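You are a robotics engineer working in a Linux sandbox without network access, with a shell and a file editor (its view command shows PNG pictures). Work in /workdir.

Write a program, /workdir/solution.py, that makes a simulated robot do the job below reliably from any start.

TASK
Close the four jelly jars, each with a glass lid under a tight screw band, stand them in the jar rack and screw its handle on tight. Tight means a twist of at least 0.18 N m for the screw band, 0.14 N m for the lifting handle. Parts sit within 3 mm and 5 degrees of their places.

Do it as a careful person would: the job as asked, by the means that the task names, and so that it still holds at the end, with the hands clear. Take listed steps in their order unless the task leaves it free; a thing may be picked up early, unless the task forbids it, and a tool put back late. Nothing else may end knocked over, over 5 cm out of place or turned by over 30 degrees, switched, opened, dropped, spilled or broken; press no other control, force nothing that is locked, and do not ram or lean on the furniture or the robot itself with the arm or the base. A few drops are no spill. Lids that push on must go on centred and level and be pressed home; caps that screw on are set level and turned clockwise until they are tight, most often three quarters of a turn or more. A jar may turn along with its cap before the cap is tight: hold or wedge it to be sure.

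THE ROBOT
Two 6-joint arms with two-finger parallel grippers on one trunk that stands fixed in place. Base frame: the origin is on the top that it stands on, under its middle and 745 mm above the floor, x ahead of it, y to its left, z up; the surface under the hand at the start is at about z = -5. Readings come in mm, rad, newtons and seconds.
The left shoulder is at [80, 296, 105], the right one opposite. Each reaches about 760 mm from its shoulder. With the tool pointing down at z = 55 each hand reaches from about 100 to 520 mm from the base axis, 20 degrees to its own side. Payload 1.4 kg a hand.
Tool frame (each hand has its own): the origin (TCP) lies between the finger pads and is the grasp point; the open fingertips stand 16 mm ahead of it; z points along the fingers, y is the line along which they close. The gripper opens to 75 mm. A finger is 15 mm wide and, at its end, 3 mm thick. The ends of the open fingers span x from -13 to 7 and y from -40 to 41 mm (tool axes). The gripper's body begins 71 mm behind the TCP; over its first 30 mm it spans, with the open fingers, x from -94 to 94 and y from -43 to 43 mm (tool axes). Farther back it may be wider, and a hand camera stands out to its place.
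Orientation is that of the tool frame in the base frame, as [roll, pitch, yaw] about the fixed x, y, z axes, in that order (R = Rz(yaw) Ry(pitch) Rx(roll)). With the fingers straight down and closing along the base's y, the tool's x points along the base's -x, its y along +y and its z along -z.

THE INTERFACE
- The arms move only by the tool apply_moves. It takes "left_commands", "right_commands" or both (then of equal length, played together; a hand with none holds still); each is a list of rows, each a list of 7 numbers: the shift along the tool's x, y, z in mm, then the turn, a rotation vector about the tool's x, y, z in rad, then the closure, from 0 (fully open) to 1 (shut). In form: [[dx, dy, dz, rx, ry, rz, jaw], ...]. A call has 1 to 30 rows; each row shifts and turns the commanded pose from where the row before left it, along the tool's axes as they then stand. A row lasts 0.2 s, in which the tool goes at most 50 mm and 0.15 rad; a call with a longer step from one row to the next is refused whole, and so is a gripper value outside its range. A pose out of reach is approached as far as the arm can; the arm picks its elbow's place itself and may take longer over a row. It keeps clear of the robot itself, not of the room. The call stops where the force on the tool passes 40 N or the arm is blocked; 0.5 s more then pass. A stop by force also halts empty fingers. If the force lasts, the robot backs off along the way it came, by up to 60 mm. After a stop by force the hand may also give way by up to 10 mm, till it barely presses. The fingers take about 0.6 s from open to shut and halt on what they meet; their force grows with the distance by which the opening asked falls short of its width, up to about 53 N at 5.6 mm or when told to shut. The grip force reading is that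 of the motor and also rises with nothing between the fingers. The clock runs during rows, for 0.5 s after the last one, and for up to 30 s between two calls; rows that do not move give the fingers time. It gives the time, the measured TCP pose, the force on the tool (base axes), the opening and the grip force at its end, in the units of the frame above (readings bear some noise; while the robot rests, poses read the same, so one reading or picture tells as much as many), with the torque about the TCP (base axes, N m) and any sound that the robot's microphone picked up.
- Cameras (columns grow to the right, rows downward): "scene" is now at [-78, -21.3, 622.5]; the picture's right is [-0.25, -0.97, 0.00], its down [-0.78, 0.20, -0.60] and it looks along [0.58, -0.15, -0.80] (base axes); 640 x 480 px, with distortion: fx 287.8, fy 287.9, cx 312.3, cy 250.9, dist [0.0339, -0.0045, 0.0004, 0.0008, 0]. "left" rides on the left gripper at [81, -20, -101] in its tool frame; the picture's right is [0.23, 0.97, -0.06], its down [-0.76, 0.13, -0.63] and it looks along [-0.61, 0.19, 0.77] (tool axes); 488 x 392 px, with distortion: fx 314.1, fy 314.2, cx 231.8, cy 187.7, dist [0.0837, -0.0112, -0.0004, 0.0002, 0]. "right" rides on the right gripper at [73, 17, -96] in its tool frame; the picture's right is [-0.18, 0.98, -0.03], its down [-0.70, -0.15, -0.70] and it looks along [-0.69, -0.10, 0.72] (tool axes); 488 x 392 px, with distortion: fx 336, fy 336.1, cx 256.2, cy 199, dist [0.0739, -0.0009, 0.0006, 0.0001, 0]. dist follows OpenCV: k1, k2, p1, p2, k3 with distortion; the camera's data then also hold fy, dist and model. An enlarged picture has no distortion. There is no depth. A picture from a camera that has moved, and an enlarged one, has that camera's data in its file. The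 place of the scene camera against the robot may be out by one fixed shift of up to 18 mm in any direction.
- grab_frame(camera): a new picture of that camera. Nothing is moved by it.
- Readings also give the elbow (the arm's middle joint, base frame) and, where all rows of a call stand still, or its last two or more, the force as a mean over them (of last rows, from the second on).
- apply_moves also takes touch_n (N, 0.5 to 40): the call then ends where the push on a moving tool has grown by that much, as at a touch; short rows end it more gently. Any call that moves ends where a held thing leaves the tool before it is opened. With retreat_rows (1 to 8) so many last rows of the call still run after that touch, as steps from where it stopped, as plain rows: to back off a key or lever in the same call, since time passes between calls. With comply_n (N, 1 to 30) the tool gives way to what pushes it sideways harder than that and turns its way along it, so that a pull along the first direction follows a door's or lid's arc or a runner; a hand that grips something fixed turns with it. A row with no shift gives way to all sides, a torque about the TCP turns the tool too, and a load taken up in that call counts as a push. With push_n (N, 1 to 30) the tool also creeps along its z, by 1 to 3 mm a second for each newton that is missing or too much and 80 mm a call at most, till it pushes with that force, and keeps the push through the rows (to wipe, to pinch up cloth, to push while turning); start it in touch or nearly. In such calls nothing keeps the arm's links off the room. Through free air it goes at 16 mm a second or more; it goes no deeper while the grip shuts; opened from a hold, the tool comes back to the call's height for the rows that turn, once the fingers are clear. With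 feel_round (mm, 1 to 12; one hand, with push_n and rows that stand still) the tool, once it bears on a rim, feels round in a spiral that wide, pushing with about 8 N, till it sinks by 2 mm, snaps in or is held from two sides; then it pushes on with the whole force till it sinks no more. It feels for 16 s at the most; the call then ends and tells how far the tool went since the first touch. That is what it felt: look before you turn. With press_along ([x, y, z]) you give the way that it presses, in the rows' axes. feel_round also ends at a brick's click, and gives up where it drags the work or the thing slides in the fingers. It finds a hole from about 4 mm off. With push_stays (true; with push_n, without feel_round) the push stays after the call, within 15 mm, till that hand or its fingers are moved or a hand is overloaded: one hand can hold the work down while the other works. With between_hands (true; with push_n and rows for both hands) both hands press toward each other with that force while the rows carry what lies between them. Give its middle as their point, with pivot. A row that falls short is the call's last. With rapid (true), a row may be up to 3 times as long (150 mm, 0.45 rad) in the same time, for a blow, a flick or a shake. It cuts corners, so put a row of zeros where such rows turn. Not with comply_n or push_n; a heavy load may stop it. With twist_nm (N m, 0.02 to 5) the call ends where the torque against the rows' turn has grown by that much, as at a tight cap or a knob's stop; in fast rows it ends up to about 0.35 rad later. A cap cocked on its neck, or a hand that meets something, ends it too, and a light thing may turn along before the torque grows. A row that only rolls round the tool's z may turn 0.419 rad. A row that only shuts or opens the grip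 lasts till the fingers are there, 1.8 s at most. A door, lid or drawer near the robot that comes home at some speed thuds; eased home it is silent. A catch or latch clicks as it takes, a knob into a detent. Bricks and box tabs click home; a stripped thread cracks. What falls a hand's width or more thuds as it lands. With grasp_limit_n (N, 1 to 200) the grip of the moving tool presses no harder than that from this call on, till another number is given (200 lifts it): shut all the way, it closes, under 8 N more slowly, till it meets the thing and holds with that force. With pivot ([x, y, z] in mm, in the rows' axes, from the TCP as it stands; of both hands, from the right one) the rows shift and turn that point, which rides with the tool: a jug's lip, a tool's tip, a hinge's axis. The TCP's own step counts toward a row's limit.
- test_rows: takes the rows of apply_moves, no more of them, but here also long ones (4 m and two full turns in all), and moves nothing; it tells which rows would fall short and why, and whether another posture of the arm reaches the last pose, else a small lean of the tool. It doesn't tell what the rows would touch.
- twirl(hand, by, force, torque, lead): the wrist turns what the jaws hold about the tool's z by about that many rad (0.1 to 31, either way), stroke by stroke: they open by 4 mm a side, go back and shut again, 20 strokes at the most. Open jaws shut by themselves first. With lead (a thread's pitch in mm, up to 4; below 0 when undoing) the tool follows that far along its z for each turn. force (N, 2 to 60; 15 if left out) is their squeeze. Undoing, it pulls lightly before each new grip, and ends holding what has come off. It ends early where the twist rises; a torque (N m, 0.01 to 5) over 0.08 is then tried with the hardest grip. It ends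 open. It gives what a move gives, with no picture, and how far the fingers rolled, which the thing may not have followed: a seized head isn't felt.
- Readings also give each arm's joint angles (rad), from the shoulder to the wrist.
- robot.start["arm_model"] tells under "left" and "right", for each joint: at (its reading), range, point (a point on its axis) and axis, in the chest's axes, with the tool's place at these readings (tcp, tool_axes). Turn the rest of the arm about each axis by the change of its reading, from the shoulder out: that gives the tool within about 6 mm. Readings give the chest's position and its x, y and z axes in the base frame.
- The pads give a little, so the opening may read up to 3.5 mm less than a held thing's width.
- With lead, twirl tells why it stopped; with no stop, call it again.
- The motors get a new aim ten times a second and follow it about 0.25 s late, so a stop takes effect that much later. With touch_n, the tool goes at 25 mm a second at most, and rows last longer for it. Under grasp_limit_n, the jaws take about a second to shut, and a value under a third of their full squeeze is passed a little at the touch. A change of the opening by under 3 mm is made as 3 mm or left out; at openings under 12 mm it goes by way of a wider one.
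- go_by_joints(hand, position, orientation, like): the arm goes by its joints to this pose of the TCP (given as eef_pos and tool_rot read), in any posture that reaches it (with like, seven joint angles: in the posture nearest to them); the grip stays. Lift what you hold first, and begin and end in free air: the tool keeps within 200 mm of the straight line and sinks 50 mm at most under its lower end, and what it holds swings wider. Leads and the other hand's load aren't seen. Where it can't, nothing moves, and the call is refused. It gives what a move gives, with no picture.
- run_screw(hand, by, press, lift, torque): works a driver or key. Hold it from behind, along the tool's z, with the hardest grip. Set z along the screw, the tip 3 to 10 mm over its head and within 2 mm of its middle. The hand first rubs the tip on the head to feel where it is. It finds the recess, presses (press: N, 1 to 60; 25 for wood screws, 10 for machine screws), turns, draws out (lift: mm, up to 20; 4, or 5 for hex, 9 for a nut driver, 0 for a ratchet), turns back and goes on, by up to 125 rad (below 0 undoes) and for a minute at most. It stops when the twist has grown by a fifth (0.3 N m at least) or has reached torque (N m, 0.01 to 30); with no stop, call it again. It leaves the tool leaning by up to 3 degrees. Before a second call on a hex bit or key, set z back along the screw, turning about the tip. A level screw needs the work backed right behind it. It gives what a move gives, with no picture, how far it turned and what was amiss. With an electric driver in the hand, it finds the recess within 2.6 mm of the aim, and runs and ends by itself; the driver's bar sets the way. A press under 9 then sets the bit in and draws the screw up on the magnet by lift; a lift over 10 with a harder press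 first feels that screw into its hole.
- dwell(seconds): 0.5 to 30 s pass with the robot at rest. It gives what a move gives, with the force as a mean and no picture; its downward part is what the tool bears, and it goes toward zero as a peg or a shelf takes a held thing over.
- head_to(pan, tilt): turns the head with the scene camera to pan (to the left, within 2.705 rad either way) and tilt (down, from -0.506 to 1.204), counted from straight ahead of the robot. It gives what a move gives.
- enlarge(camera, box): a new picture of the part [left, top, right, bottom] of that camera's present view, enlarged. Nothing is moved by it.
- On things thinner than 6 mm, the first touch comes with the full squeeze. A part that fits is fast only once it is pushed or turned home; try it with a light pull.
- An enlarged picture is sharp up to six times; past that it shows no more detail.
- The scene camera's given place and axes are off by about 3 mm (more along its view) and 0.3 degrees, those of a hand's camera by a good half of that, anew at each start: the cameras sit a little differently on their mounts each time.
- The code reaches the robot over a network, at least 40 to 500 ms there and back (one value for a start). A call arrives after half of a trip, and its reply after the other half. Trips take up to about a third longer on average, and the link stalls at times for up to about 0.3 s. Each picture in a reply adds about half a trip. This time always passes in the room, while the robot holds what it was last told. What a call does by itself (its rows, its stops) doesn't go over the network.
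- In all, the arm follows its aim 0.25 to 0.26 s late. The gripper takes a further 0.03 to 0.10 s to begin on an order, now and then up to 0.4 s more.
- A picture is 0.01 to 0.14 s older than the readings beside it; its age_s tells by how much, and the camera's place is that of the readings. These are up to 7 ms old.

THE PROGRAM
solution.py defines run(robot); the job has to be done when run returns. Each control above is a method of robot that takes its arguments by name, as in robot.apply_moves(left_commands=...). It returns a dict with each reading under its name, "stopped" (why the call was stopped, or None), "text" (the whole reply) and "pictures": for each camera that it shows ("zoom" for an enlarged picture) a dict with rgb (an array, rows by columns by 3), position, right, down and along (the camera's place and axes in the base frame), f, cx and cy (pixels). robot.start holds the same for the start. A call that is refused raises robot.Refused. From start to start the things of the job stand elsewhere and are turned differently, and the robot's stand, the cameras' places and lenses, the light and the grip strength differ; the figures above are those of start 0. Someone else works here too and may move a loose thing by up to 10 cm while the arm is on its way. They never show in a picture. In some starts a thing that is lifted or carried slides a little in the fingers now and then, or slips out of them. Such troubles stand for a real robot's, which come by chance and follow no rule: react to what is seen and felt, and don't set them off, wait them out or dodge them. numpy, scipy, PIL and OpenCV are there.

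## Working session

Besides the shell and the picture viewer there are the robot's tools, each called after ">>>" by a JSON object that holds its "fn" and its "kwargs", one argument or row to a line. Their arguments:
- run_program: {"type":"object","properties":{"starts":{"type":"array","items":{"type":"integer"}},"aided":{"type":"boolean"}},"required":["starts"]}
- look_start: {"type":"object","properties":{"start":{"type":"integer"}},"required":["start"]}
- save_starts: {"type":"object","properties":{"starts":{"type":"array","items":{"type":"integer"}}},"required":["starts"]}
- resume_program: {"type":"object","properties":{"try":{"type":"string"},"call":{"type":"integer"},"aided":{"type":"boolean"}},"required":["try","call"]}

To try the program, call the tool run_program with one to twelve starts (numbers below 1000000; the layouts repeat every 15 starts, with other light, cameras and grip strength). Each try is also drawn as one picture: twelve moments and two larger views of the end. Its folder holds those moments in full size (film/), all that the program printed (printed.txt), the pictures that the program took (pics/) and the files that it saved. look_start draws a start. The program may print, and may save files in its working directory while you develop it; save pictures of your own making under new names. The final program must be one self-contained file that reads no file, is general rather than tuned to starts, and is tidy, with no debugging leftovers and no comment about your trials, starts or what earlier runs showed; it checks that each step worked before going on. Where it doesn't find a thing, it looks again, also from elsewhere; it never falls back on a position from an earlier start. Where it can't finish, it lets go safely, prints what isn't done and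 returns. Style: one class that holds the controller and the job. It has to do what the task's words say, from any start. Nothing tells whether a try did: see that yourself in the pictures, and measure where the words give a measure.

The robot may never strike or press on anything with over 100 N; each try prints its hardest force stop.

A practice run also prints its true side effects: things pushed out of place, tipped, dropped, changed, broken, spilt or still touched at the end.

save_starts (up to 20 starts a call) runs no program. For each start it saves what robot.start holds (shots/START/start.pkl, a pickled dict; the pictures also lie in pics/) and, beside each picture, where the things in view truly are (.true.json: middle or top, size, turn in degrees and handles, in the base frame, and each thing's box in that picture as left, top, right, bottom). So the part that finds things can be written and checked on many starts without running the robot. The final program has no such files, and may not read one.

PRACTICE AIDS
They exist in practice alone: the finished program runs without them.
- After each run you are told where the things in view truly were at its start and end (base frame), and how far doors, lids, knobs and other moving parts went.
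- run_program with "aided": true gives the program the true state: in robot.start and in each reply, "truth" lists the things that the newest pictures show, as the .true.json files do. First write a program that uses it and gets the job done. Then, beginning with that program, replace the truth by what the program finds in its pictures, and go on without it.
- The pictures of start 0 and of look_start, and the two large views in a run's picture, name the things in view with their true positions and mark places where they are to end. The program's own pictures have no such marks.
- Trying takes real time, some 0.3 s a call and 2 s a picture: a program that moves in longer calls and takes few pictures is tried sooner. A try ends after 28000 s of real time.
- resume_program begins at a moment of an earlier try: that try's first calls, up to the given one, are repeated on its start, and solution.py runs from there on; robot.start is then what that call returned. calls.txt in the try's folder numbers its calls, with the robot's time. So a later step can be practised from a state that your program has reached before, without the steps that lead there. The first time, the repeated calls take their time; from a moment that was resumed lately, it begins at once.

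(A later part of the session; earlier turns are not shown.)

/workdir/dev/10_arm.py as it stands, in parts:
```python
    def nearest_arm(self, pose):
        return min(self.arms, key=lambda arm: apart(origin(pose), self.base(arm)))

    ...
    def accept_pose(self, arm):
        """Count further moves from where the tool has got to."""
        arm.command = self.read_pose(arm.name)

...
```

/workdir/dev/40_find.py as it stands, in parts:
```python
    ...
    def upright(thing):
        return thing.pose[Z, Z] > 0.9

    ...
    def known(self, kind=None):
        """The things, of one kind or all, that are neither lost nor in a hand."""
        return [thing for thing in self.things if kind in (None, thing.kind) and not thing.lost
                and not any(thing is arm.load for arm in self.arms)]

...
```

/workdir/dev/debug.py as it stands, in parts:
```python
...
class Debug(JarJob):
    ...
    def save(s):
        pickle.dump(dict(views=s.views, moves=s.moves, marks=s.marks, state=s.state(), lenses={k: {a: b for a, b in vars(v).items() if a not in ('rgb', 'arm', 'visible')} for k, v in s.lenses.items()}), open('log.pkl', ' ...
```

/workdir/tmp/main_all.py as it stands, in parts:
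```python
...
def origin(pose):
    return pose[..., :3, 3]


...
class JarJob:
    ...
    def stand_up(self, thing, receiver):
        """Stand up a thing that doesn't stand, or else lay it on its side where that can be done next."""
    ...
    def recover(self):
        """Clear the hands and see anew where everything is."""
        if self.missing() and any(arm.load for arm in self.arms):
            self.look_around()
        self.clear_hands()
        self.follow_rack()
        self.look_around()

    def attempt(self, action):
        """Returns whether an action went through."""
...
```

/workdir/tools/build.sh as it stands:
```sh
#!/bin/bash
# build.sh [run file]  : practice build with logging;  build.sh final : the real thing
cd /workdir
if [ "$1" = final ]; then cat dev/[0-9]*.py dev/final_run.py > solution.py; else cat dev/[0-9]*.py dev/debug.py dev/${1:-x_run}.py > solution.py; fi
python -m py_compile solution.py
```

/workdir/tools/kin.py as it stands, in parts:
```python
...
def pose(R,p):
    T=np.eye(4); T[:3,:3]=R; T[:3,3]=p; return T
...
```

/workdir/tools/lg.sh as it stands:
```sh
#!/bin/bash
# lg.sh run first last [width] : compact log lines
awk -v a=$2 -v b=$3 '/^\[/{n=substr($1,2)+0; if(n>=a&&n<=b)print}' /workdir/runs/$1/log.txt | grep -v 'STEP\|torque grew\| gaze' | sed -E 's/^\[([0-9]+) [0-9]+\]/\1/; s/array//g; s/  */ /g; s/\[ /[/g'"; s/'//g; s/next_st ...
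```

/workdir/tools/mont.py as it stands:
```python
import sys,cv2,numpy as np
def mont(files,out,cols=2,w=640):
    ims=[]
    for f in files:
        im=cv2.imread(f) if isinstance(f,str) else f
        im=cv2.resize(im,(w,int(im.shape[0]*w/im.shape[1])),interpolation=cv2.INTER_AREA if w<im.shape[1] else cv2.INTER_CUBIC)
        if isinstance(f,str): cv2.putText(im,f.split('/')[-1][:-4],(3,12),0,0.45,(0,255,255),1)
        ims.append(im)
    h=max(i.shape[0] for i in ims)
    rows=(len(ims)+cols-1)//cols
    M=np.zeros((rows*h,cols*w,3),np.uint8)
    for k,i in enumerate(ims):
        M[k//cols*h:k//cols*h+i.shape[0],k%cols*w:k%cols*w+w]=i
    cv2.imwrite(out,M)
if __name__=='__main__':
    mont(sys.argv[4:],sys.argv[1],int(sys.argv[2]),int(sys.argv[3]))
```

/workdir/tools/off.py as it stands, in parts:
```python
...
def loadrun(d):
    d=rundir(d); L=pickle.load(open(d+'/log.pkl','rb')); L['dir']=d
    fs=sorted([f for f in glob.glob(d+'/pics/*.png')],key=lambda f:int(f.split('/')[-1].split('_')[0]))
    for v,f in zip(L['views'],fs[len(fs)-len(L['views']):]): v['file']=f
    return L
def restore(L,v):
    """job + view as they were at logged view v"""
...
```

>>> {"fn": "resume_program", "kwargs": {
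  "try": "037_start102",
  "call": 626,
  "aided": true
}}

```text
start 102: the program ran to its end; ended at 1174 s after 39 calls; force stops 0; side effects: none; picture: runs/040_start102/film.png
truly, at the start (base frame, mm): jar rack middle [385.0, 250.0, 56.0], turned -104.0 degrees; quince jelly jar middle [140.0, 425.0, 31.0], turned 40.0 degrees; glass lid middle [398.0, 83.0, -2.0], turned -91.0 degrees; quince jelly jar middle [467.0, 599.0, 31.0], turned 115.0 degrees; glass lid middle [195.0, 93.0, -2.0], turned -153.0 degrees; quince jelly jar middle [226.0, 493.0, 31.0], turned 91.0 degrees; glass lid middle [147.0, 234.0, -2.0], turned 34.0 degrees; quince jelly jar middle [535.0, 483.0, 31.0], turned 63.0 degrees; glass lid middle [294.0, -222.0, -2.0], turned 56.0 degrees; screw band middle [364.0, -51.0, 1.0], turned -98.0 degrees; screw band middle [161.0, -34.0, 1.0], turned 173.0 degrees; screw band middle [325.0, 71.0, 1.0], turned 144.0 degrees; screw band middle [391.0, 16.0, 1.0], turned -87.0 degrees; lifting handle middle [512.0, 405.0, 1.0], turned -21.0 degrees; copper preserving pan middle [599.0, -252.0, 43.0], turned -101.0 degrees; leaflet middle [697.0, 270.0, 123.0], turned -88.0 degrees
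truly, at the end (base frame, mm): jar rack middle [385.0, 250.0, 56.0], turned -104.0 degrees; quince jelly jar middle [179.0, 599.0, 31.0], turned -7.0 degrees; glass lid middle [180.0, 600.0, 74.0], turned 24.0 degrees; quince jelly jar middle [209.0, 6.0, 31.0], turned 67.0 degrees; glass lid middle [354.0, 451.0, 74.0], turned 69.0 degrees; quince jelly jar middle [211.0, 452.0, 31.0], turned 50.0 degrees; glass lid middle [210.0, 452.0, 74.0], turned -74.0 degrees; quince jelly jar middle [355.0, 450.0, 31.0], turned -129.0 degrees; glass lid middle [208.0, 5.0, 74.0], turned 114.0 degrees; screw band middle [179.0, 599.0, 74.0], turned -132.0 degrees; screw band middle [355.0, 450.0, 74.0], turned 0.0 degrees; screw band middle [211.0, 452.0, 74.0], turned 99.0 degrees; screw band middle [209.0, 6.0, 74.0], turned -74.0 degrees; lifting handle middle [209.0, 125.0, 11.0], turned 89.0 degrees
[647] there is no free way for the left arm
665
```

```bash
cd /workdir; cat > dev/x_exp.py <<'E'
def run(robot):
    d,n=CASE
    j=Debug(robot,(f'/workdir/runs/{d}/log.pkl',n)); j.spy.most=4
    j.reading=j.robot.dwell(seconds=.5)
    for a in j.arms: j.accept_pose(a)
    try:
        for k in range(6):
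            if not j.attempt(j.next_step): j.attempt(j.recover)
            if all(j.upright(t) and not t.lost for t in j.things): break
        j.recover(); print(j.spy.n)
    except Exception as e: print(traceback.format_exc()[-600:])
    finally: j.save()
CASE=('037_start103',822)
E
tools/build.sh x_exp; cd tools; cat mockfall.py; cat > t1.py <<'E'
from off import *
L=loadrun('037_start103')
v=[v for v in L['views'] if v['n']<=824][-1]; j,_=restore(L,v)
jar=[t for t in j.known('jar') if not j.upright(t)][0]
def carry(p): print(p.arm.name,p.cost,origin(p.goal),p.goal[Z,Z],(jar.pose@p.grip)[:3].round(2))
j.carry=carry; j.make_room=lambda t: print('none')
j.stand_up(jar,j.nearest_arm(j.rack))
E
python t1.py
```

```text
from mock import *
import traceback
g0=Mock.grasp
def gr(s,a,t,*x):
    g0(s,a,t)
    if s.other(a).load: s.log.append(f'H{origin(s.tool(a)).round()}{s.tool(a)[:3,2]}')
Mock.grasp=gr
Mock.look_over=lambda s,p:[setattr(t,'lost',False) for t in s.things]
for k in eval(sys.argv[1]):
  out=[]
  for kind,stage,r in (('band',0,2),('lid',0,1)):
    j=Mock(k); t=j.known(kind)[0]; j.set_stage(t,stage); sp,c=j.free_spots(t,j.arms[k%2]); P=sp[j.random.integers(len(sp))]@turn(Z,j.random.uniform(0,1))
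    t.pose=P@RESTS[kind][r]; t0=time.time()
    for i in range(6):
        if j.upright(t): break
        try: j.next_step()
        except RuntimeError as e: j.log.append(f"ERR {e} {[f.name for f in traceback.extract_tb(e.__traceback__)][3:]}"); break
    out.append(f"{kind}{stage}/{r}{origin(P)[:2]} {' '.join(j.log)} {time.time()-t0:.0f}s")
  print(k,' | '.join(out),flush=True)
left 14.641319375407809 [170.   -80.     1.46] 0.992546151641322 [[ -0.17   0.9    0.39 115.19]
 [  0.85   0.34  -0.41  73.83]
 [ -0.51   0.26  -0.82  27.09]]
```

>>> {"fn": "resume_program", "kwargs": {
  "try": "037_start103",
  "call": 822,
  "aided": true
}}

```text
start 103: the program ran to its end; ended at 1813 s after 66 calls; force stops 0; side effects: none; picture: runs/041_start103/film.png
truly, at the start (base frame, mm): jar rack middle [257.0, -298.0, 60.0], turned -108.0 degrees; quince jelly jar middle [43.0, -103.0, 36.0], turned -60.0 degrees; glass lid middle [179.0, -521.0, 2.0], turned 114.0 degrees; quince jelly jar middle [147.0, -15.0, 36.0], turned -103.0 degrees; glass lid middle [249.0, -646.0, 2.0], turned 172.0 degrees; quince jelly jar middle [395.0, -103.0, 36.0], turned -120.0 degrees; glass lid middle [135.0, -641.0, 2.0], turned -89.0 degrees; quince jelly jar middle [366.0, 84.0, 36.0], turned 54.0 degrees; glass lid middle [162.0, -815.0, 2.0], turned 64.0 degrees; screw band middle [36.0, -587.0, 5.0], turned -122.0 degrees; screw band middle [80.0, -530.0, 5.0], turned -110.0 degrees; screw band middle [427.0, -523.0, 5.0], turned 111.0 degrees; screw band middle [257.0, -532.0, 5.0], turned 121.0 degrees; lifting handle middle [279.0, -3.0, 5.0], turned 2.0 degrees; leaflet middle [591.0, -415.0, 127.0], turned -96.0 degrees; water bath pot middle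 [554.0, 195.0, 86.0], turned -81.0 degrees
truly, at the end (base frame, mm): jar rack middle [257.0, -298.0, 60.0], turned -108.0 degrees; quince jelly jar middle [226.0, -235.0, 42.0], turned -66.0 degrees; glass lid middle [191.0, -20.0, 78.0], turned 113.0 degrees; quince jelly jar middle [289.0, -362.0, 42.0], turned -122.0 degrees; glass lid middle [289.0, -361.0, 84.0], turned -109.0 degrees; quince jelly jar middle [320.0, -267.0, 42.0], turned -43.0 degrees; glass lid middle [320.0, -269.0, 84.0], turned 55.0 degrees; quince jelly jar middle [190.0, -21.0, 36.0], turned 64.0 degrees; glass lid middle [226.0, -237.0, 84.0], turned -88.0 degrees; screw band middle [289.0, -362.0, 84.0], turned -32.0 degrees; screw band middle [190.0, -21.0, 78.0], turned -152.0 degrees; screw band middle [226.0, -235.0, 84.0], turned -79.0 degrees; screw band middle [320.0, -267.0, 84.0], turned 134.0 degrees; lifting handle middle [349.0, -490.0, 16.0], turned 150.0 degrees
[831] the left arm came too near the robot
888
```

```bash
cd /workdir/tools; ./lg.sh 041_start103 0 2000 200 | grep -v "fit identify"
```

```text
825 plan stand_up/relocate (left, jar, ([132., 29., 28.]), ([170., -80., 1.]), tilt, 59, cost, 14.6) 1.1s
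827 fit locate [108.6 83.7 25.5] d [-2.2 -2.8 -1.6] [-0. -0.2 0.2] 0.51 lid[100, 116, 19]y-159t91 jar[115, 76, 22]y-155t91 band[100, 116, 21]y-164t91
830 !! ["left hand out of reach, approached as far as the arm can: row 6 (row 6: the arm would meet the robots body; short by 4.0 mm and 0.0 rad)"]
831 SETBACK the left arm came too near the robot [stand_up, relocate, carry, pick, take_hold, settle, straight, play, send, send]
845 plan stand_up/relocate (right, jar, ([127., 32., 28.]), ([129., -80., 28.]), tilt, 99, cost, 21.3) 1.2s
847 fit locate [109.9 84.3 29.9] d [2.7 2.4 2.5] [-0. 0.2 0.5] 0.56 lid[100, 116, 19]y-159t91 jar[115, 76, 22]y-155t91 band[100, 116, 21]y-164t91
852 grasp right F[-0.6 -2.6 0.7] T[0.0, 0.04, -0.02] w55.2
856 fit set_down [174.8 -81.7 47.9] d [0.3 0.1 -1. ] [-0. -0.1 0. ] 0.44 lid[208, -76, 43]y90t90 jar[166, -76, 45]y96t90 band[208, -76, 45]y90t90
858 press {} [128.2 -83. 38.4] -> [128.7 -82.3 26.2] F[-0.7 -1.2 3. ] T[-0.05, -0.02, -0.03] w55.2 None
862 plan stand_up/relocate (right, jar, ([129., -82., 26.]), ([200., -20., 3.]), tilt, 68, cost, 8.3) 1.2s
864 fit locate [185.7 -91. 24.1] d [0.4 8.6 -2. ] [0. 0.3 -0.6] 0.58 lid[209, -84, 19]y90t91 jar[167, -84, 22]y94t91 band[209, -84, 21]y85t91
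868 grasp right F[-0.1 0.3 0.7] T[-0.03, -0.03, -0.02] w55.2
872 fit set_down [201.3 -16.3 63.4] d [-1.9 -0. 1.4] [0. 0. -0.1] 0.51 lid[204, -1, 90]y115t19 jar[196, -14, 50]y64t19 band[203, -2, 90]y-154t19
872 fit set_down [202.3 -14.6 62.8] d [-2.6 -0.1 3.3] [-0.1 -0.1 0.1] 0.64 lid[204, -1, 90]y115t19 jar[196, -14, 50]y64t19 band[203, -2, 90]y-154t19
874 press {} [192.8 -28.4 8.4] -> [195.9 -20.6 7.4] F[-0.5 -1.2 3.7] T[-0.08, 0.02, 0.02] w55.2 None
```

```bash
cd /workdir; tools/build.sh x_run; cp -r dev tmp/dev_042; cd tools; python mock.py '[12]' | cut -c1-400
```

```text
12 Lj>5:4 Lj>40:10 Ll0:0 Lb0:1 M[267 207  60]25 Ll15:3 Lb0:1 M[311 187  79]13 Lj>20:7 Rl10:0 Lb0:1 M[222  75  52]30 Ll10:7 Lb0:1 M[263 223  86]14 Lh>84:15 Rh>64:6 Lj5:0 Lj5:0 Lj5:0 Lj5:0 Lh15:1 lS70/25 | sim 731s cpu 26s jar z/tilt [170.   1.]
```

>>> {"fn": "run_program", "kwargs": {
  "starts": [112,113,114,115,116,117,118,119,120,121,122,123],
  "aided": true
}}

```text
start 112: the program ran to its end; ended at 1492 s after 861 calls; force stops 0; side effects: none; picture: runs/042_start112/film.png
truly, at the start (base frame, mm): jar rack middle [350.0, 220.0, 60.0], turned -85.0 degrees; quince jelly jar middle [335.0, 652.0, 36.0], turned -151.0 degrees; glass lid middle [342.0, -238.0, 2.0], turned -24.0 degrees; quince jelly jar middle [198.0, 418.0, 36.0], turned -9.0 degrees; glass lid middle [363.0, 68.0, 2.0], turned 120.0 degrees; quince jelly jar middle [552.0, 522.0, 36.0], turned -138.0 degrees; glass lid middle [428.0, -33.0, 2.0], turned -74.0 degrees; quince jelly jar middle [481.0, 450.0, 36.0], turned -107.0 degrees; glass lid middle [183.0, 159.0, 2.0], turned -33.0 degrees; screw band middle [147.0, 67.0, 5.0], turned 51.0 degrees; screw band middle [277.0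, -103.0, 5.0], turned -7.0 degrees; screw band middle [460.0, 56.0, 5.0], turned -6.0 degrees; screw band middle [91.0, -74.0, 5.0], turned 57.0 degrees; lifting handle middle [284.0, 442.0, 5.0], turned -95.0 degrees; copper preserving pan middle [558.0, -220.0, 48.0], turned -111.0 degrees
truly, at the end (base frame, mm): jar rack middle [351.0, 219.0, 60.0], turned -87.0 degrees; quince jelly jar middle [299.0, 265.0, 42.0], turned -103.0 degrees; glass lid middle [298.0, 267.0, 84.0], turned 22.0 degrees; quince jelly jar middle [404.0, 171.0, 42.0], turned 5.0 degrees; glass lid middle [405.0, 171.0, 84.0], turned -110.0 degrees; quince jelly jar middle [399.0, 271.0, 42.0], turned -8.0 degrees; glass lid middle [400.0, 272.0, 84.0], turned 142.0 degrees; quince jelly jar middle [304.0, 165.0, 42.0], turned -144.0 degrees; glass lid middle [306.0, 165.0, 84.0], turned -23.0 degrees; screw band middle [404.0, 171.0, 84.0], turned 112.0 degrees; screw band middle [304.0, 165.0, 84.0], turned -67.0 degrees; screw band middle [299.0, 265.0, 84.0], turned 108.0 degrees; screw band middle [399.0, 271.0, 84.0], turned -103.0 degrees; lifting handle middle [351.0, 219.0, 136.0], turned -102.0 degrees
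[720] a handle or something near it isn't where it was
Four jars closed and racked, handle tight.
[4, 4, 4, 4, 3] 2813

start 113: the program ran to its end; ended at 1644 s after 873 calls; force stops 0; side effects: none; picture: runs/042_start113/film.png
truly, at the start (base frame, mm): jar rack middle [368.0, 201.0, 57.0], turned -23.0 degrees; quince jelly jar middle [213.0, 293.0, 33.0], turned 47.0 degrees; glass lid middle [98.0, -16.0, -1.0], turned -16.0 degrees; quince jelly jar middle [350.0, 460.0, 33.0], turned 27.0 degrees; glass lid middle [158.0, -290.0, -1.0], turned 170.0 degrees; quince jelly jar middle [152.0, 69.0, 33.0], turned -168.0 degrees; glass lid middle [235.0, -64.0, -1.0], turned 160.0 degrees; quince jelly jar middle [210.0, 534.0, 33.0], turned 67.0 degrees; glass lid middle [45.0, -130.0, -1.0], turned -133.0 degrees; screw band middle [360.0, 41.0, 2.0], turned -106.0 degrees; screw band middle [364.0, -89.0, 2.0], turned 134.0 degrees; screw band middle [299.0, -173.0, 2.0], turned -171.0 degrees; screw band middle [250.0, 11.0, 2.0], turned -34.0 degrees; lifting handle middle [482.0, 341.0, 2.0], turned -91.0 degrees; copper preserving pan middle [519.0, -278.0, 45.0], turned -49.0 degrees; leaflet middle [629.0, 130.0, 124.0], turned -89.0 degrees
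truly, at the end (base frame, mm): jar rack middle [368.0, 202.0, 57.0], turned -25.0 degrees; quince jelly jar middle [342.0, 268.0, 39.0], turned 24.0 degrees; glass lid middle [343.0, 269.0, 81.0], turned 145.0 degrees; quince jelly jar middle [436.0, 225.0, 39.0], turned 1.0 degrees; glass lid middle [301.0, 177.0, 81.0], turned 60.0 degrees; quince jelly jar middle [391.0, 135.0, 39.0], turned -77.0 degrees; glass lid middle [392.0, 136.0, 81.0], turned -148.0 degrees; quince jelly jar middle [302.0, 178.0, 39.0], turned 81.0 degrees; glass lid middle [436.0, 226.0, 81.0], turned 20.0 degrees; screw band middle [342.0, 268.0, 81.0], turned -113.0 degrees; screw band middle [436.0, 225.0, 81.0], turned -132.0 degrees; screw band middle [302.0, 178.0, 81.0], turned -162.0 degrees; screw band middle [391.0, 135.0, 81.0], turned -21.0 degrees; lifting handle middle [368.0, 202.0, 133.0], turned 65.0 degrees
[284] the left arm came too near the robot
Four jars closed and racked, handle tight.
[4, 4, 4, 4, 3] 3121

start 114: the program ran to its end; ended at 1919 s after 959 calls; force stops 0; side effects: none; picture: runs/042_start114/film.png
truly, at the start (base frame, mm): jar rack middle [259.0, -221.0, 64.0], turned -101.0 degrees; quince jelly jar middle [151.0, 129.0, 39.0], turned -8.0 degrees; quince jelly jar middle [133.0, -25.0, 39.0], turned 144.0 degrees; glass lid middle [203.0, -765.0, 6.0], turned 74.0 degrees; quince jelly jar middle [268.0, 43.0, 39.0], turned 140.0 degrees; glass lid middle [211.0, -410.0, 6.0], turned 133.0 degrees; quince jelly jar middle [416.0, 39.0, 39.0], turned -150.0 degrees; glass lid middle [410.0, -465.0, 6.0], turned 62.0 degrees; screw band middle [17.0, -450.0, 9.0], turned 119.0 degrees; screw band middle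 [47.0, -584.0, 9.0], turned 141.0 degrees; screw band middle [281.0, -763.0, 9.0], turned 145.0 degrees; screw band middle [320.0, -425.0, 9.0], turned 1.0 degrees; lifting handle middle [443.0, -91.0, 9.0], turned 30.0 degrees; leaflet middle [591.0, -276.0, 131.0], turned -98.0 degrees; water bath pot middle [589.0, 162.0, 89.0], turned -77.0 degrees
truly, at the end (base frame, mm): jar rack middle [259.0, -221.0, 64.0], turned -102.0 degrees; quince jelly jar middle [297.0, -281.0, 45.0], turned 64.0 degrees; glass lid middle [201.0, -262.0, 88.0], turned 20.0 degrees; quince jelly jar middle [219.0, -164.0, 45.0], turned -73.0 degrees; glass lid middle [221.0, -164.0, 88.0], turned -69.0 degrees; quince jelly jar middle [201.0, -261.0, 45.0], turned 95.0 degrees; glass lid middle [316.0, -184.0, 88.0], turned -136.0 degrees; quince jelly jar middle [317.0, -184.0, 45.0], turned 156.0 degrees; glass lid middle [298.0, -280.0, 88.0], turned -132.0 degrees; screw band middle [219.0, -164.0, 88.0], turned -13.0 degrees; screw band middle [201.0, -261.0, 88.0], turned 135.0 degrees; screw band middle [297.0, -281.0, 88.0], turned -166.0 degrees; screw band middle [317.0, -184.0, 88.0], turned 42.0 degrees; lifting handle middle [259.0, -221.0, 139.0], turned 18.0 degrees
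[492] a band or something near it isn't where it was
Four jars closed and racked, handle tight.
[4, 4, 4, 4, 3] 3620

start 115: the program ran to its end; ended at 1658 s after 930 calls; force stops 0; side effects: none; picture: runs/042_start115/film.png
truly, at the start (base frame, mm): jar rack middle [286.0, 326.0, 60.0], turned -118.0 degrees; quince jelly jar middle [152.0, 477.0, 36.0], turned 168.0 degrees; glass lid middle [327.0, -150.0, 2.0], turned -37.0 degrees; quince jelly jar middle [304.0, 588.0, 36.0], turned -77.0 degrees; glass lid middle [279.0, -194.0, 2.0], turned -170.0 degrees; quince jelly jar middle [376.0, 495.0, 36.0], turned -18.0 degrees; glass lid middle [381.0, -82.0, 2.0], turned -146.0 degrees; glass lid middle [273.0, 67.0, 2.0], turned -25.0 degrees; screw band middle [82.0, 107.0, 5.0], turned -106.0 degrees; screw band middle [470.0, 69.0, 5.0], turned -57.0 degrees; screw band middle [462.0, 224.0, 5.0], turned -20.0 degrees; screw band middle [386.0, 99.0, 5.0], turned -85.0 degrees; lifting handle middle [186.0, 632.0, 6.0], turned 0.0 degrees; copper preserving pan middle [565.0, -167.0, 48.0], turned -52.0 degrees; leaflet middle [632.0, 255.0, 128.0], turned -86.0 degrees
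truly, at the end (base frame, mm): jar rack middle [286.0, 326.0, 60.0], turned -118.0 degrees; quince jelly jar middle [306.0, 258.0, 42.0], turned 130.0 degrees; glass lid middle [351.0, 346.0, 84.0], turned 138.0 degrees; quince jelly jar middle [352.0, 346.0, 42.0], turned 39.0 degrees; glass lid middle [263.0, 393.0, 84.0], turned 137.0 degrees; quince jelly jar middle [264.0, 394.0, 42.0], turned 162.0 degrees; glass lid middle [218.0, 305.0, 84.0], turned 30.0 degrees; quince jelly jar middle [218.0, 306.0, 42.0], turned 44.0 degrees; glass lid middle [306.0, 259.0, 84.0], turned 41.0 degrees; screw band middle [264.0, 394.0, 84.0], turned 18.0 degrees; screw band middle [218.0, 306.0, 84.0], turned 18.0 degrees; screw band middle [352.0, 346.0, 84.0], turned -167.0 degrees; screw band middle [306.0, 258.0, 84.0], turned -97.0 degrees; lifting handle middle [286.0, 326.0, 136.0], turned 93.0 degrees
Four jars closed and racked, handle tight.
[4, 4, 4, 4, 3] 3035

start 116: the program ran to its end; ended at 1786 s after 994 calls; force stops 0; side effects: none; picture: runs/042_start116/film.png
truly, at the start (base frame, mm): jar rack middle [277.0, -229.0, 63.0], turned -101.0 degrees; quince jelly jar middle [71.0, -105.0, 38.0], turned -102.0 degrees; glass lid middle [453.0, -466.0, 5.0], turned -166.0 degrees; quince jelly jar middle [149.0, -41.0, 38.0], turned 3.0 degrees; glass lid middle [237.0, -464.0, 5.0], turned -122.0 degrees; quince jelly jar middle [330.0, -51.0, 38.0], turned -33.0 degrees; glass lid middle [264.0, -605.0, 5.0], turned -177.0 degrees; quince jelly jar middle [390.0, 80.0, 38.0], turned 51.0 degrees; glass lid middle [352.0, -415.0, 5.0], turned -57.0 degrees; screw band middle [48.0, -647.0, 8.0], turned -65.0 degrees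; screw band middle [148.0, -657.0, 8.0], turned 161.0 degrees; screw band middle [86.0, -529.0, 8.0], turned 20.0 degrees; screw band middle [201.0, -544.0, 8.0], turned -166.0 degrees; lifting handle middle [368.0, 171.0, 8.0], turned -7.0 degrees; leaflet middle [603.0, -146.0, 130.0], turned -85.0 degrees; water bath pot middle [544.0, 261.0, 89.0], turned -93.0 degrees
truly, at the end (base frame, mm): jar rack middle [277.0, -230.0, 63.0], turned -101.0 degrees; quince jelly jar middle [238.0, -172.0, 44.0], turned 81.0 degrees; glass lid middle [237.0, -174.0, 87.0], turned 76.0 degrees; quince jelly jar middle [315.0, -288.0, 44.0], turned -19.0 degrees; glass lid middle [334.0, -190.0, 87.0], turned 4.0 degrees; quince jelly jar middle [335.0, -189.0, 44.0], turned 3.0 degrees; glass lid middle [217.0, -270.0, 87.0], turned 67.0 degrees; quince jelly jar middle [218.0, -269.0, 44.0], turned -163.0 degrees; glass lid middle [314.0, -288.0, 87.0], turned 11.0 degrees; screw band middle [218.0, -269.0, 87.0], turned 161.0 degrees; screw band middle [335.0, -189.0, 87.0], turned -113.0 degrees; screw band middle [238.0, -172.0, 87.0], turned -128.0 degrees; screw band middle [315.0, -288.0, 87.0], turned -150.0 degrees; lifting handle middle [277.0, -230.0, 139.0], turned 109.0 degrees
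[504] the right arm came too near the robot
[573] the right arm came too near the robot
Four jars closed and racked, handle tight.
[4, 4, 4, 4, 3] 3321

start 117: the program ran to its end; ended at 1744 s after 924 calls; force stops 0; side effects: none; picture: runs/042_start117/film.png
truly, at the start (base frame, mm): jar rack middle [385.0, 250.0, 56.0], turned -104.0 degrees; quince jelly jar middle [140.0, 425.0, 31.0], turned 40.0 degrees; glass lid middle [398.0, 83.0, -2.0], turned -91.0 degrees; quince jelly jar middle [467.0, 599.0, 31.0], turned 115.0 degrees; glass lid middle [195.0, 93.0, -2.0], turned -153.0 degrees; quince jelly jar middle [226.0, 493.0, 31.0], turned 91.0 degrees; glass lid middle [147.0, 234.0, -2.0], turned 34.0 degrees; quince jelly jar middle [535.0, 483.0, 31.0], turned 63.0 degrees; glass lid middle [294.0, -222.0, -2.0], turned 56.0 degrees; screw band middle [364.0, -51.0, 1.0], turned -98.0 degrees; screw band middle [161.0, -34.0, 1.0], turned 173.0 degrees; screw band middle [325.0, 71.0, 1.0], turned 144.0 degrees; screw band middle [391.0, 16.0, 1.0], turned -87.0 degrees; lifting handle middle [512.0, 405.0, 1.0], turned -21.0 degrees; copper preserving pan middle [599.0, -252.0, 43.0], turned -101.0 degrees; leaflet middle [697.0, 270.0, 123.0], turned -88.0 degrees
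truly, at the end (base frame, mm): jar rack middle [385.0, 249.0, 56.0], turned -105.0 degrees; quince jelly jar middle [420.0, 188.0, 37.0], turned -132.0 degrees; glass lid middle [322.0, 215.0, 80.0], turned 131.0 degrees; quince jelly jar middle [350.0, 309.0, 37.0], turned 61.0 degrees; glass lid middle [446.0, 284.0, 80.0], turned -76.0 degrees; quince jelly jar middle [323.0, 214.0, 37.0], turned -140.0 degrees; glass lid middle [421.0, 188.0, 80.0], turned -124.0 degrees; quince jelly jar middle [445.0, 283.0, 37.0], turned 62.0 degrees; glass lid middle [351.0, 310.0, 80.0], turned 73.0 degrees; screw band middle [350.0, 309.0, 80.0], turned 138.0 degrees; screw band middle [420.0, 188.0, 80.0], turned 40.0 degrees; screw band middle [445.0, 283.0, 80.0], turned 79.0 degrees; screw band middle [323.0, 214.0, 80.0], turned 130.0 degrees; lifting handle middle [385.0, 249.0, 131.0], turned -105.0 degrees
[171] a band or something near it isn't where it was
Four jars closed and racked, handle tight.
[4, 4, 4, 4, 3] 3227

start 118: the program ran to its end; ended at 2175 s after 1228 calls; force stops 0; side effects: none; picture: runs/042_start118/film.png
truly, at the start (base frame, mm): jar rack middle [257.0, -298.0, 60.0], turned -108.0 degrees; quince jelly jar middle [43.0, -103.0, 36.0], turned -60.0 degrees; glass lid middle [179.0, -521.0, 2.0], turned 114.0 degrees; quince jelly jar middle [147.0, -15.0, 36.0], turned -103.0 degrees; glass lid middle [249.0, -646.0, 2.0], turned 172.0 degrees; quince jelly jar middle [395.0, -103.0, 36.0], turned -120.0 degrees; glass lid middle [135.0, -641.0, 2.0], turned -89.0 degrees; quince jelly jar middle [366.0, 84.0, 36.0], turned 54.0 degrees; glass lid middle [162.0, -815.0, 2.0], turned 64.0 degrees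; screw band middle [36.0, -587.0, 5.0], turned -122.0 degrees; screw band middle [80.0, -530.0, 5.0], turned -110.0 degrees; screw band middle [427.0, -523.0, 5.0], turned 111.0 degrees; screw band middle [257.0, -532.0, 5.0], turned 121.0 degrees; lifting handle middle [279.0, -3.0, 5.0], turned 2.0 degrees; leaflet middle [591.0, -415.0, 127.0], turned -96.0 degrees; water bath pot middle [554.0, 195.0, 86.0], turned -81.0 degrees
truly, at the end (base frame, mm): jar rack middle [257.0, -298.0, 60.0], turned -108.0 degrees; quince jelly jar middle [188.0, -106.0, 36.0], turned -62.0 degrees; glass lid middle [187.0, -107.0, 78.0], turned -58.0 degrees; glass lid middle [361.0, -377.0, 16.0], turned -107.0 degrees; screw band middle [188.0, -106.0, 78.0], turned -148.0 degrees; lifting handle middle [275.0, -24.0, 16.0], turned 62.0 degrees
[303] a band's thread hasn't caught
[424] a lid is nowhere to be seen
[761] a lid is nowhere to be seen
[799] the right hand missed a jar
[801] there is no free way for the right arm
[840] a jar or something near it isn't where it was
[968] a lid is nowhere to be seen
[1094] a lid is nowhere to be seen
[1225] a lid is nowhere to be seen
Not done: 1 jar(s) not closed tight, 4 jar(s) not in the rack, 1 handle not screwed on tight.
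[3, 0, 3, 3, 0] 3347

start 119: the program ran to its end; ended at 1785 s after 973 calls; force stops 0; side effects: none; picture: runs/042_start119/film.png
truly, at the start (base frame, mm): jar rack middle [290.0, 73.0, 62.0], turned -72.0 degrees; quince jelly jar middle [151.0, 363.0, 37.0], turned -78.0 degrees; glass lid middle [200.0, -179.0, 4.0], turned -89.0 degrees; quince jelly jar middle [263.0, 400.0, 37.0], turned -17.0 degrees; glass lid middle [324.0, -104.0, 4.0], turned 97.0 degrees; quince jelly jar middle [295.0, 252.0, 37.0], turned 81.0 degrees; glass lid middle [137.0, -153.0, 4.0], turned 62.0 degrees; quince jelly jar middle [423.0, 372.0, 37.0], turned 8.0 degrees; glass lid middle [244.0, -82.0, 4.0], turned 174.0 degrees; screw band middle [445.0, -404.0, 7.0], turned 107.0 degrees; screw band middle [146.0, -240.0, 7.0], turned 157.0 degrees; screw band middle [405.0, -97.0, 7.0], turned -3.0 degrees; screw band middle [423.0, -251.0, 7.0], turned -156.0 degrees; lifting handle middle [329.0, 544.0, 7.0], turned -138.0 degrees; copper preserving pan middle [682.0, -361.0, 49.0], turned -65.0 degrees; water bath pot middle [591.0, 569.0, 87.0], turned -95.0 degrees
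truly, at the end (base frame, mm): jar rack middle [289.0, 72.0, 62.0], turned -72.0 degrees; quince jelly jar middle [352.0, 39.0, 43.0], turned 159.0 degrees; glass lid middle [352.0, 38.0, 85.0], turned 36.0 degrees; quince jelly jar middle [258.0, 10.0, 43.0], turned -46.0 degrees; glass lid middle [258.0, 9.0, 85.0], turned 171.0 degrees; quince jelly jar middle [227.0, 105.0, 43.0], turned 178.0 degrees; glass lid middle [322.0, 134.0, 85.0], turned 167.0 degrees; quince jelly jar middle [322.0, 136.0, 43.0], turned 41.0 degrees; glass lid middle [226.0, 107.0, 85.0], turned -86.0 degrees; screw band middle [322.0, 136.0, 85.0], turned -79.0 degrees; screw band middle [258.0, 10.0, 85.0], turned 174.0 degrees; screw band middle [227.0, 105.0, 85.0], turned -28.0 degrees; screw band middle [352.0, 39.0, 85.0], turned -71.0 degrees; lifting handle middle [289.0, 72.0, 137.0], turned 49.0 degrees
[335] a lid or something near it isn't where it was
[502] there is no free way for the right arm
[569] there is no room for a jar
Four jars closed and racked, handle tight.
[4, 4, 4, 4, 3] 3358

start 120: the program ran to its end; ended at 1589 s after 930 calls; force stops 0; side effects: none; picture: runs/042_start120/film.png
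truly, at the start (base frame, mm): jar rack middle [447.0, -74.0, 61.0], turned -172.0 degrees; quince jelly jar middle [142.0, 66.0, 36.0], turned 87.0 degrees; glass lid middle [353.0, -416.0, 3.0], turned 149.0 degrees; quince jelly jar middle [287.0, 300.0, 36.0], turned 55.0 degrees; glass lid middle [230.0, -310.0, 3.0], turned 105.0 degrees; quince jelly jar middle [329.0, 136.0, 36.0], turned 91.0 degrees; glass lid middle [377.0, -294.0, 3.0], turned 153.0 degrees; quince jelly jar middle [442.0, 168.0, 36.0], turned -85.0 degrees; glass lid middle [449.0, -285.0, 3.0], turned 56.0 degrees; screw band middle [265.0, -386.0, 6.0], turned 91.0 degrees; screw band middle [214.0, -580.0, 6.0], turned 139.0 degrees; screw band middle [472.0, -507.0, 6.0], turned 27.0 degrees; screw band middle [255.0, -179.0, 6.0], turned -175.0 degrees; lifting handle middle [214.0, 234.0, 6.0], turned -174.0 degrees; water bath pot middle [529.0, 426.0, 86.0], turned -94.0 degrees; copper preserving pan middle [716.0, -411.0, 48.0], turned -120.0 degrees
truly, at the end (base frame, mm): jar rack middle [447.0, -74.0, 61.0], turned -172.0 degrees; quince jelly jar middle [504.0, -116.0, 42.0], turned 36.0 degrees; glass lid middle [391.0, -31.0, 84.0], turned -145.0 degrees; quince jelly jar middle [405.0, -129.0, 42.0], turned 115.0 degrees; glass lid middle [405.0, -130.0, 84.0], turned -119.0 degrees; quince jelly jar middle [392.0, -32.0, 42.0], turned 82.0 degrees; glass lid middle [505.0, -115.0, 84.0], turned 100.0 degrees; quince jelly jar middle [491.0, -19.0, 42.0], turned -43.0 degrees; glass lid middle [490.0, -20.0, 85.0], turned 137.0 degrees; screw band middle [491.0, -19.0, 85.0], turned 155.0 degrees; screw band middle [504.0, -116.0, 84.0], turned 159.0 degrees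; screw band middle [405.0, -129.0, 84.0], turned 142.0 degrees; screw band middle [392.0, -32.0, 84.0], turned 140.0 degrees; lifting handle middle [447.0, -74.0, 136.0], turned -52.0 degrees
Four jars closed and racked, handle tight.
[4, 4, 4, 4, 3] 3119

start 121: the program ran to its end; ended at 2598 s after 1222 calls; force stops 0; side effects: none; picture: runs/042_start121/film.png
truly, at the start (base frame, mm): jar rack middle [388.0, -103.0, 61.0], turned 19.0 degrees; quince jelly jar middle [324.0, 180.0, 37.0], turned -168.0 degrees; glass lid middle [170.0, -217.0, 3.0], turned -90.0 degrees; quince jelly jar middle [187.0, 104.0, 37.0], turned 146.0 degrees; glass lid middle [460.0, -361.0, 3.0], turned -108.0 degrees; quince jelly jar middle [435.0, 161.0, 37.0], turned 124.0 degrees; glass lid middle [241.0, -252.0, 3.0], turned -177.0 degrees; quince jelly jar middle [148.0, -39.0, 37.0], turned 58.0 degrees; glass lid middle [227.0, -607.0, 3.0], turned 91.0 degrees; screw band middle [173.0, -566.0, 6.0], turned 29.0 degrees; screw band middle [247.0, -349.0, 6.0], turned 153.0 degrees; screw band middle [304.0, -564.0, 6.0], turned -74.0 degrees; lifting handle middle [328.0, 82.0, 6.0], turned 129.0 degrees; water bath pot middle [472.0, 374.0, 87.0], turned -74.0 degrees; leaflet middle [661.0, -108.0, 128.0], turned -91.0 degrees; copper preserving pan middle [609.0, -528.0, 49.0], turned -61.0 degrees
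truly, at the end (base frame, mm): jar rack middle [388.0, -103.0, 61.0], turned 19.0 degrees; quince jelly jar middle [358.0, -168.0, 43.0], turned -70.0 degrees; glass lid middle [322.0, -73.0, 85.0], turned 171.0 degrees; quince jelly jar middle [323.0, -72.0, 43.0], turned -176.0 degrees; glass lid middle [449.0, -135.0, 85.0], turned -18.0 degrees; quince jelly jar middle [450.0, -135.0, 43.0], turned 140.0 degrees; glass lid middle [417.0, -40.0, 85.0], turned 156.0 degrees; quince jelly jar middle [418.0, -41.0, 43.0], turned 16.0 degrees; glass lid middle [358.0, -169.0, 85.0], turned -80.0 degrees; screw band middle [323.0, -72.0, 85.0], turned 87.0 degrees; screw band middle [418.0, -41.0, 85.0], turned 123.0 degrees; screw band middle [358.0, -168.0, 85.0], turned 76.0 degrees; screw band middle [450.0, -135.0, 85.0], turned 159.0 degrees; lifting handle middle [354.0, -126.0, 22.0], turned -9.0 degrees; water bath pot middle [472.0, 374.0, 87.0], turned -74.0 degrees
[567] a jar or something near it isn't where it was
[673] a handle or something near it isn't where it was
[740] a handle is nowhere to be seen
[812] a handle is nowhere to be seen
[905] a handle is nowhere to be seen
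[1010] a handle is nowhere to be seen
[1110] a handle is nowhere to be seen
[1219] a handle is nowhere to be seen
Not done: 1 handle not screwed on tight.
[2, 4, 4, 4, 4] 3869

start 122: the program ran to its end; ended at 1554 s after 875 calls; force stops 0; side effects: none; picture: runs/042_start122/film.png
truly, at the start (base frame, mm): jar rack middle [353.0, 291.0, 56.0], turned -13.0 degrees; quince jelly jar middle [196.0, 411.0, 31.0], turned 171.0 degrees; glass lid middle [441.0, 16.0, -2.0], turned 31.0 degrees; quince jelly jar middle [288.0, 495.0, 31.0], turned -114.0 degrees; glass lid middle [495.0, 95.0, -2.0], turned 96.0 degrees; quince jelly jar middle [579.0, 391.0, 31.0], turned -140.0 degrees; glass lid middle [319.0, -151.0, -2.0], turned 110.0 degrees; quince jelly jar middle [582.0, 579.0, 31.0], turned -50.0 degrees; glass lid middle [373.0, -42.0, -2.0], turned -37.0 degrees; screw band middle [165.0, -164.0, 1.0], turned 33.0 degrees; screw band middle [299.0, 19.0, 1.0], turned 146.0 degrees; screw band middle [227.0, -102.0, 1.0], turned 102.0 degrees; screw band middle [102.0, 171.0, 1.0], turned 86.0 degrees; lifting handle middle [380.0, 548.0, 1.0], turned 25.0 degrees; copper preserving pan middle [508.0, -213.0, 43.0], turned -158.0 degrees
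truly, at the end (base frame, mm): jar rack middle [354.0, 290.0, 56.0], turned -14.0 degrees; quince jelly jar middle [293.0, 255.0, 37.0], turned 169.0 degrees; glass lid middle [317.0, 349.0, 80.0], turned -79.0 degrees; quince jelly jar middle [390.0, 229.0, 37.0], turned -160.0 degrees; glass lid middle [294.0, 255.0, 80.0], turned -49.0 degrees; quince jelly jar middle [316.0, 350.0, 37.0], turned 95.0 degrees; glass lid middle [413.0, 328.0, 80.0], turned 42.0 degrees; quince jelly jar middle [414.0, 327.0, 37.0], turned -95.0 degrees; glass lid middle [392.0, 229.0, 80.0], turned 5.0 degrees; screw band middle [414.0, 327.0, 80.0], turned 80.0 degrees; screw band middle [293.0, 255.0, 80.0], turned 166.0 degrees; screw band middle [316.0, 350.0, 80.0], turned -79.0 degrees; screw band middle [390.0, 229.0, 80.0], turned 35.0 degrees; lifting handle middle [354.0, 290.0, 131.0], turned -89.0 degrees
[285] a lid or something near it isn't where it was
Four jars closed and racked, handle tight.
[4, 4, 4, 4, 3] 2885

start 123: the program ran to its end; ended at 1655 s after 960 calls; force stops 0; side effects: none; picture: runs/042_start123/film.png
truly, at the start (base frame, mm): jar rack middle [273.0, -131.0, 60.0], turned 12.0 degrees; quince jelly jar middle [303.0, 144.0, 35.0], turned -100.0 degrees; glass lid middle [451.0, -144.0, 2.0], turned -3.0 degrees; quince jelly jar middle [169.0, 197.0, 35.0], turned -66.0 degrees; glass lid middle [420.0, -432.0, 2.0], turned -48.0 degrees; quince jelly jar middle [440.0, 42.0, 35.0], turned 90.0 degrees; glass lid middle [450.0, -534.0, 2.0], turned 172.0 degrees; quince jelly jar middle [282.0, 255.0, 35.0], turned -96.0 degrees; glass lid middle [235.0, -368.0, 2.0], turned -114.0 degrees; screw band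 middle [175.0, -444.0, 5.0], turned -15.0 degrees; screw band middle [428.0, -324.0, 5.0], turned -112.0 degrees; screw band middle [478.0, -232.0, 5.0], turned -114.0 degrees; lifting handle middle [287.0, 67.0, 5.0], turned -169.0 degrees; water bath pot middle [568.0, 372.0, 85.0], turned -71.0 degrees; leaflet middle [664.0, -63.0, 127.0], turned -94.0 degrees; copper preserving pan middle [710.0, -521.0, 47.0], turned -51.0 degrees
truly, at the end (base frame, mm): jar rack middle [273.0, -131.0, 60.0], turned 12.0 degrees; quince jelly jar middle [331.0, -170.0, 41.0], turned -55.0 degrees; glass lid middle [234.0, -191.0, 84.0], turned 41.0 degrees; quince jelly jar middle [215.0, -91.0, 41.0], turned 37.0 degrees; glass lid middle [310.0, -71.0, 84.0], turned 43.0 degrees; quince jelly jar middle [234.0, -189.0, 41.0], turned -127.0 degrees; glass lid middle [330.0, -171.0, 84.0], turned -55.0 degrees; quince jelly jar middle [311.0, -72.0, 41.0], turned -109.0 degrees; glass lid middle [216.0, -92.0, 84.0], turned 115.0 degrees; screw band middle [331.0, -170.0, 84.0], turned 15.0 degrees; screw band middle [215.0, -91.0, 84.0], turned 158.0 degrees; screw band middle [311.0, -72.0, 84.0], turned -69.0 degrees; screw band middle [234.0, -189.0, 84.0], turned 11.0 degrees; lifting handle middle [273.0, -131.0, 135.0], turned 135.0 degrees
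[101] a jar or something near it isn't where it was
Four jars closed and racked, handle tight.
[4, 4, 4, 4, 3] 3338
```

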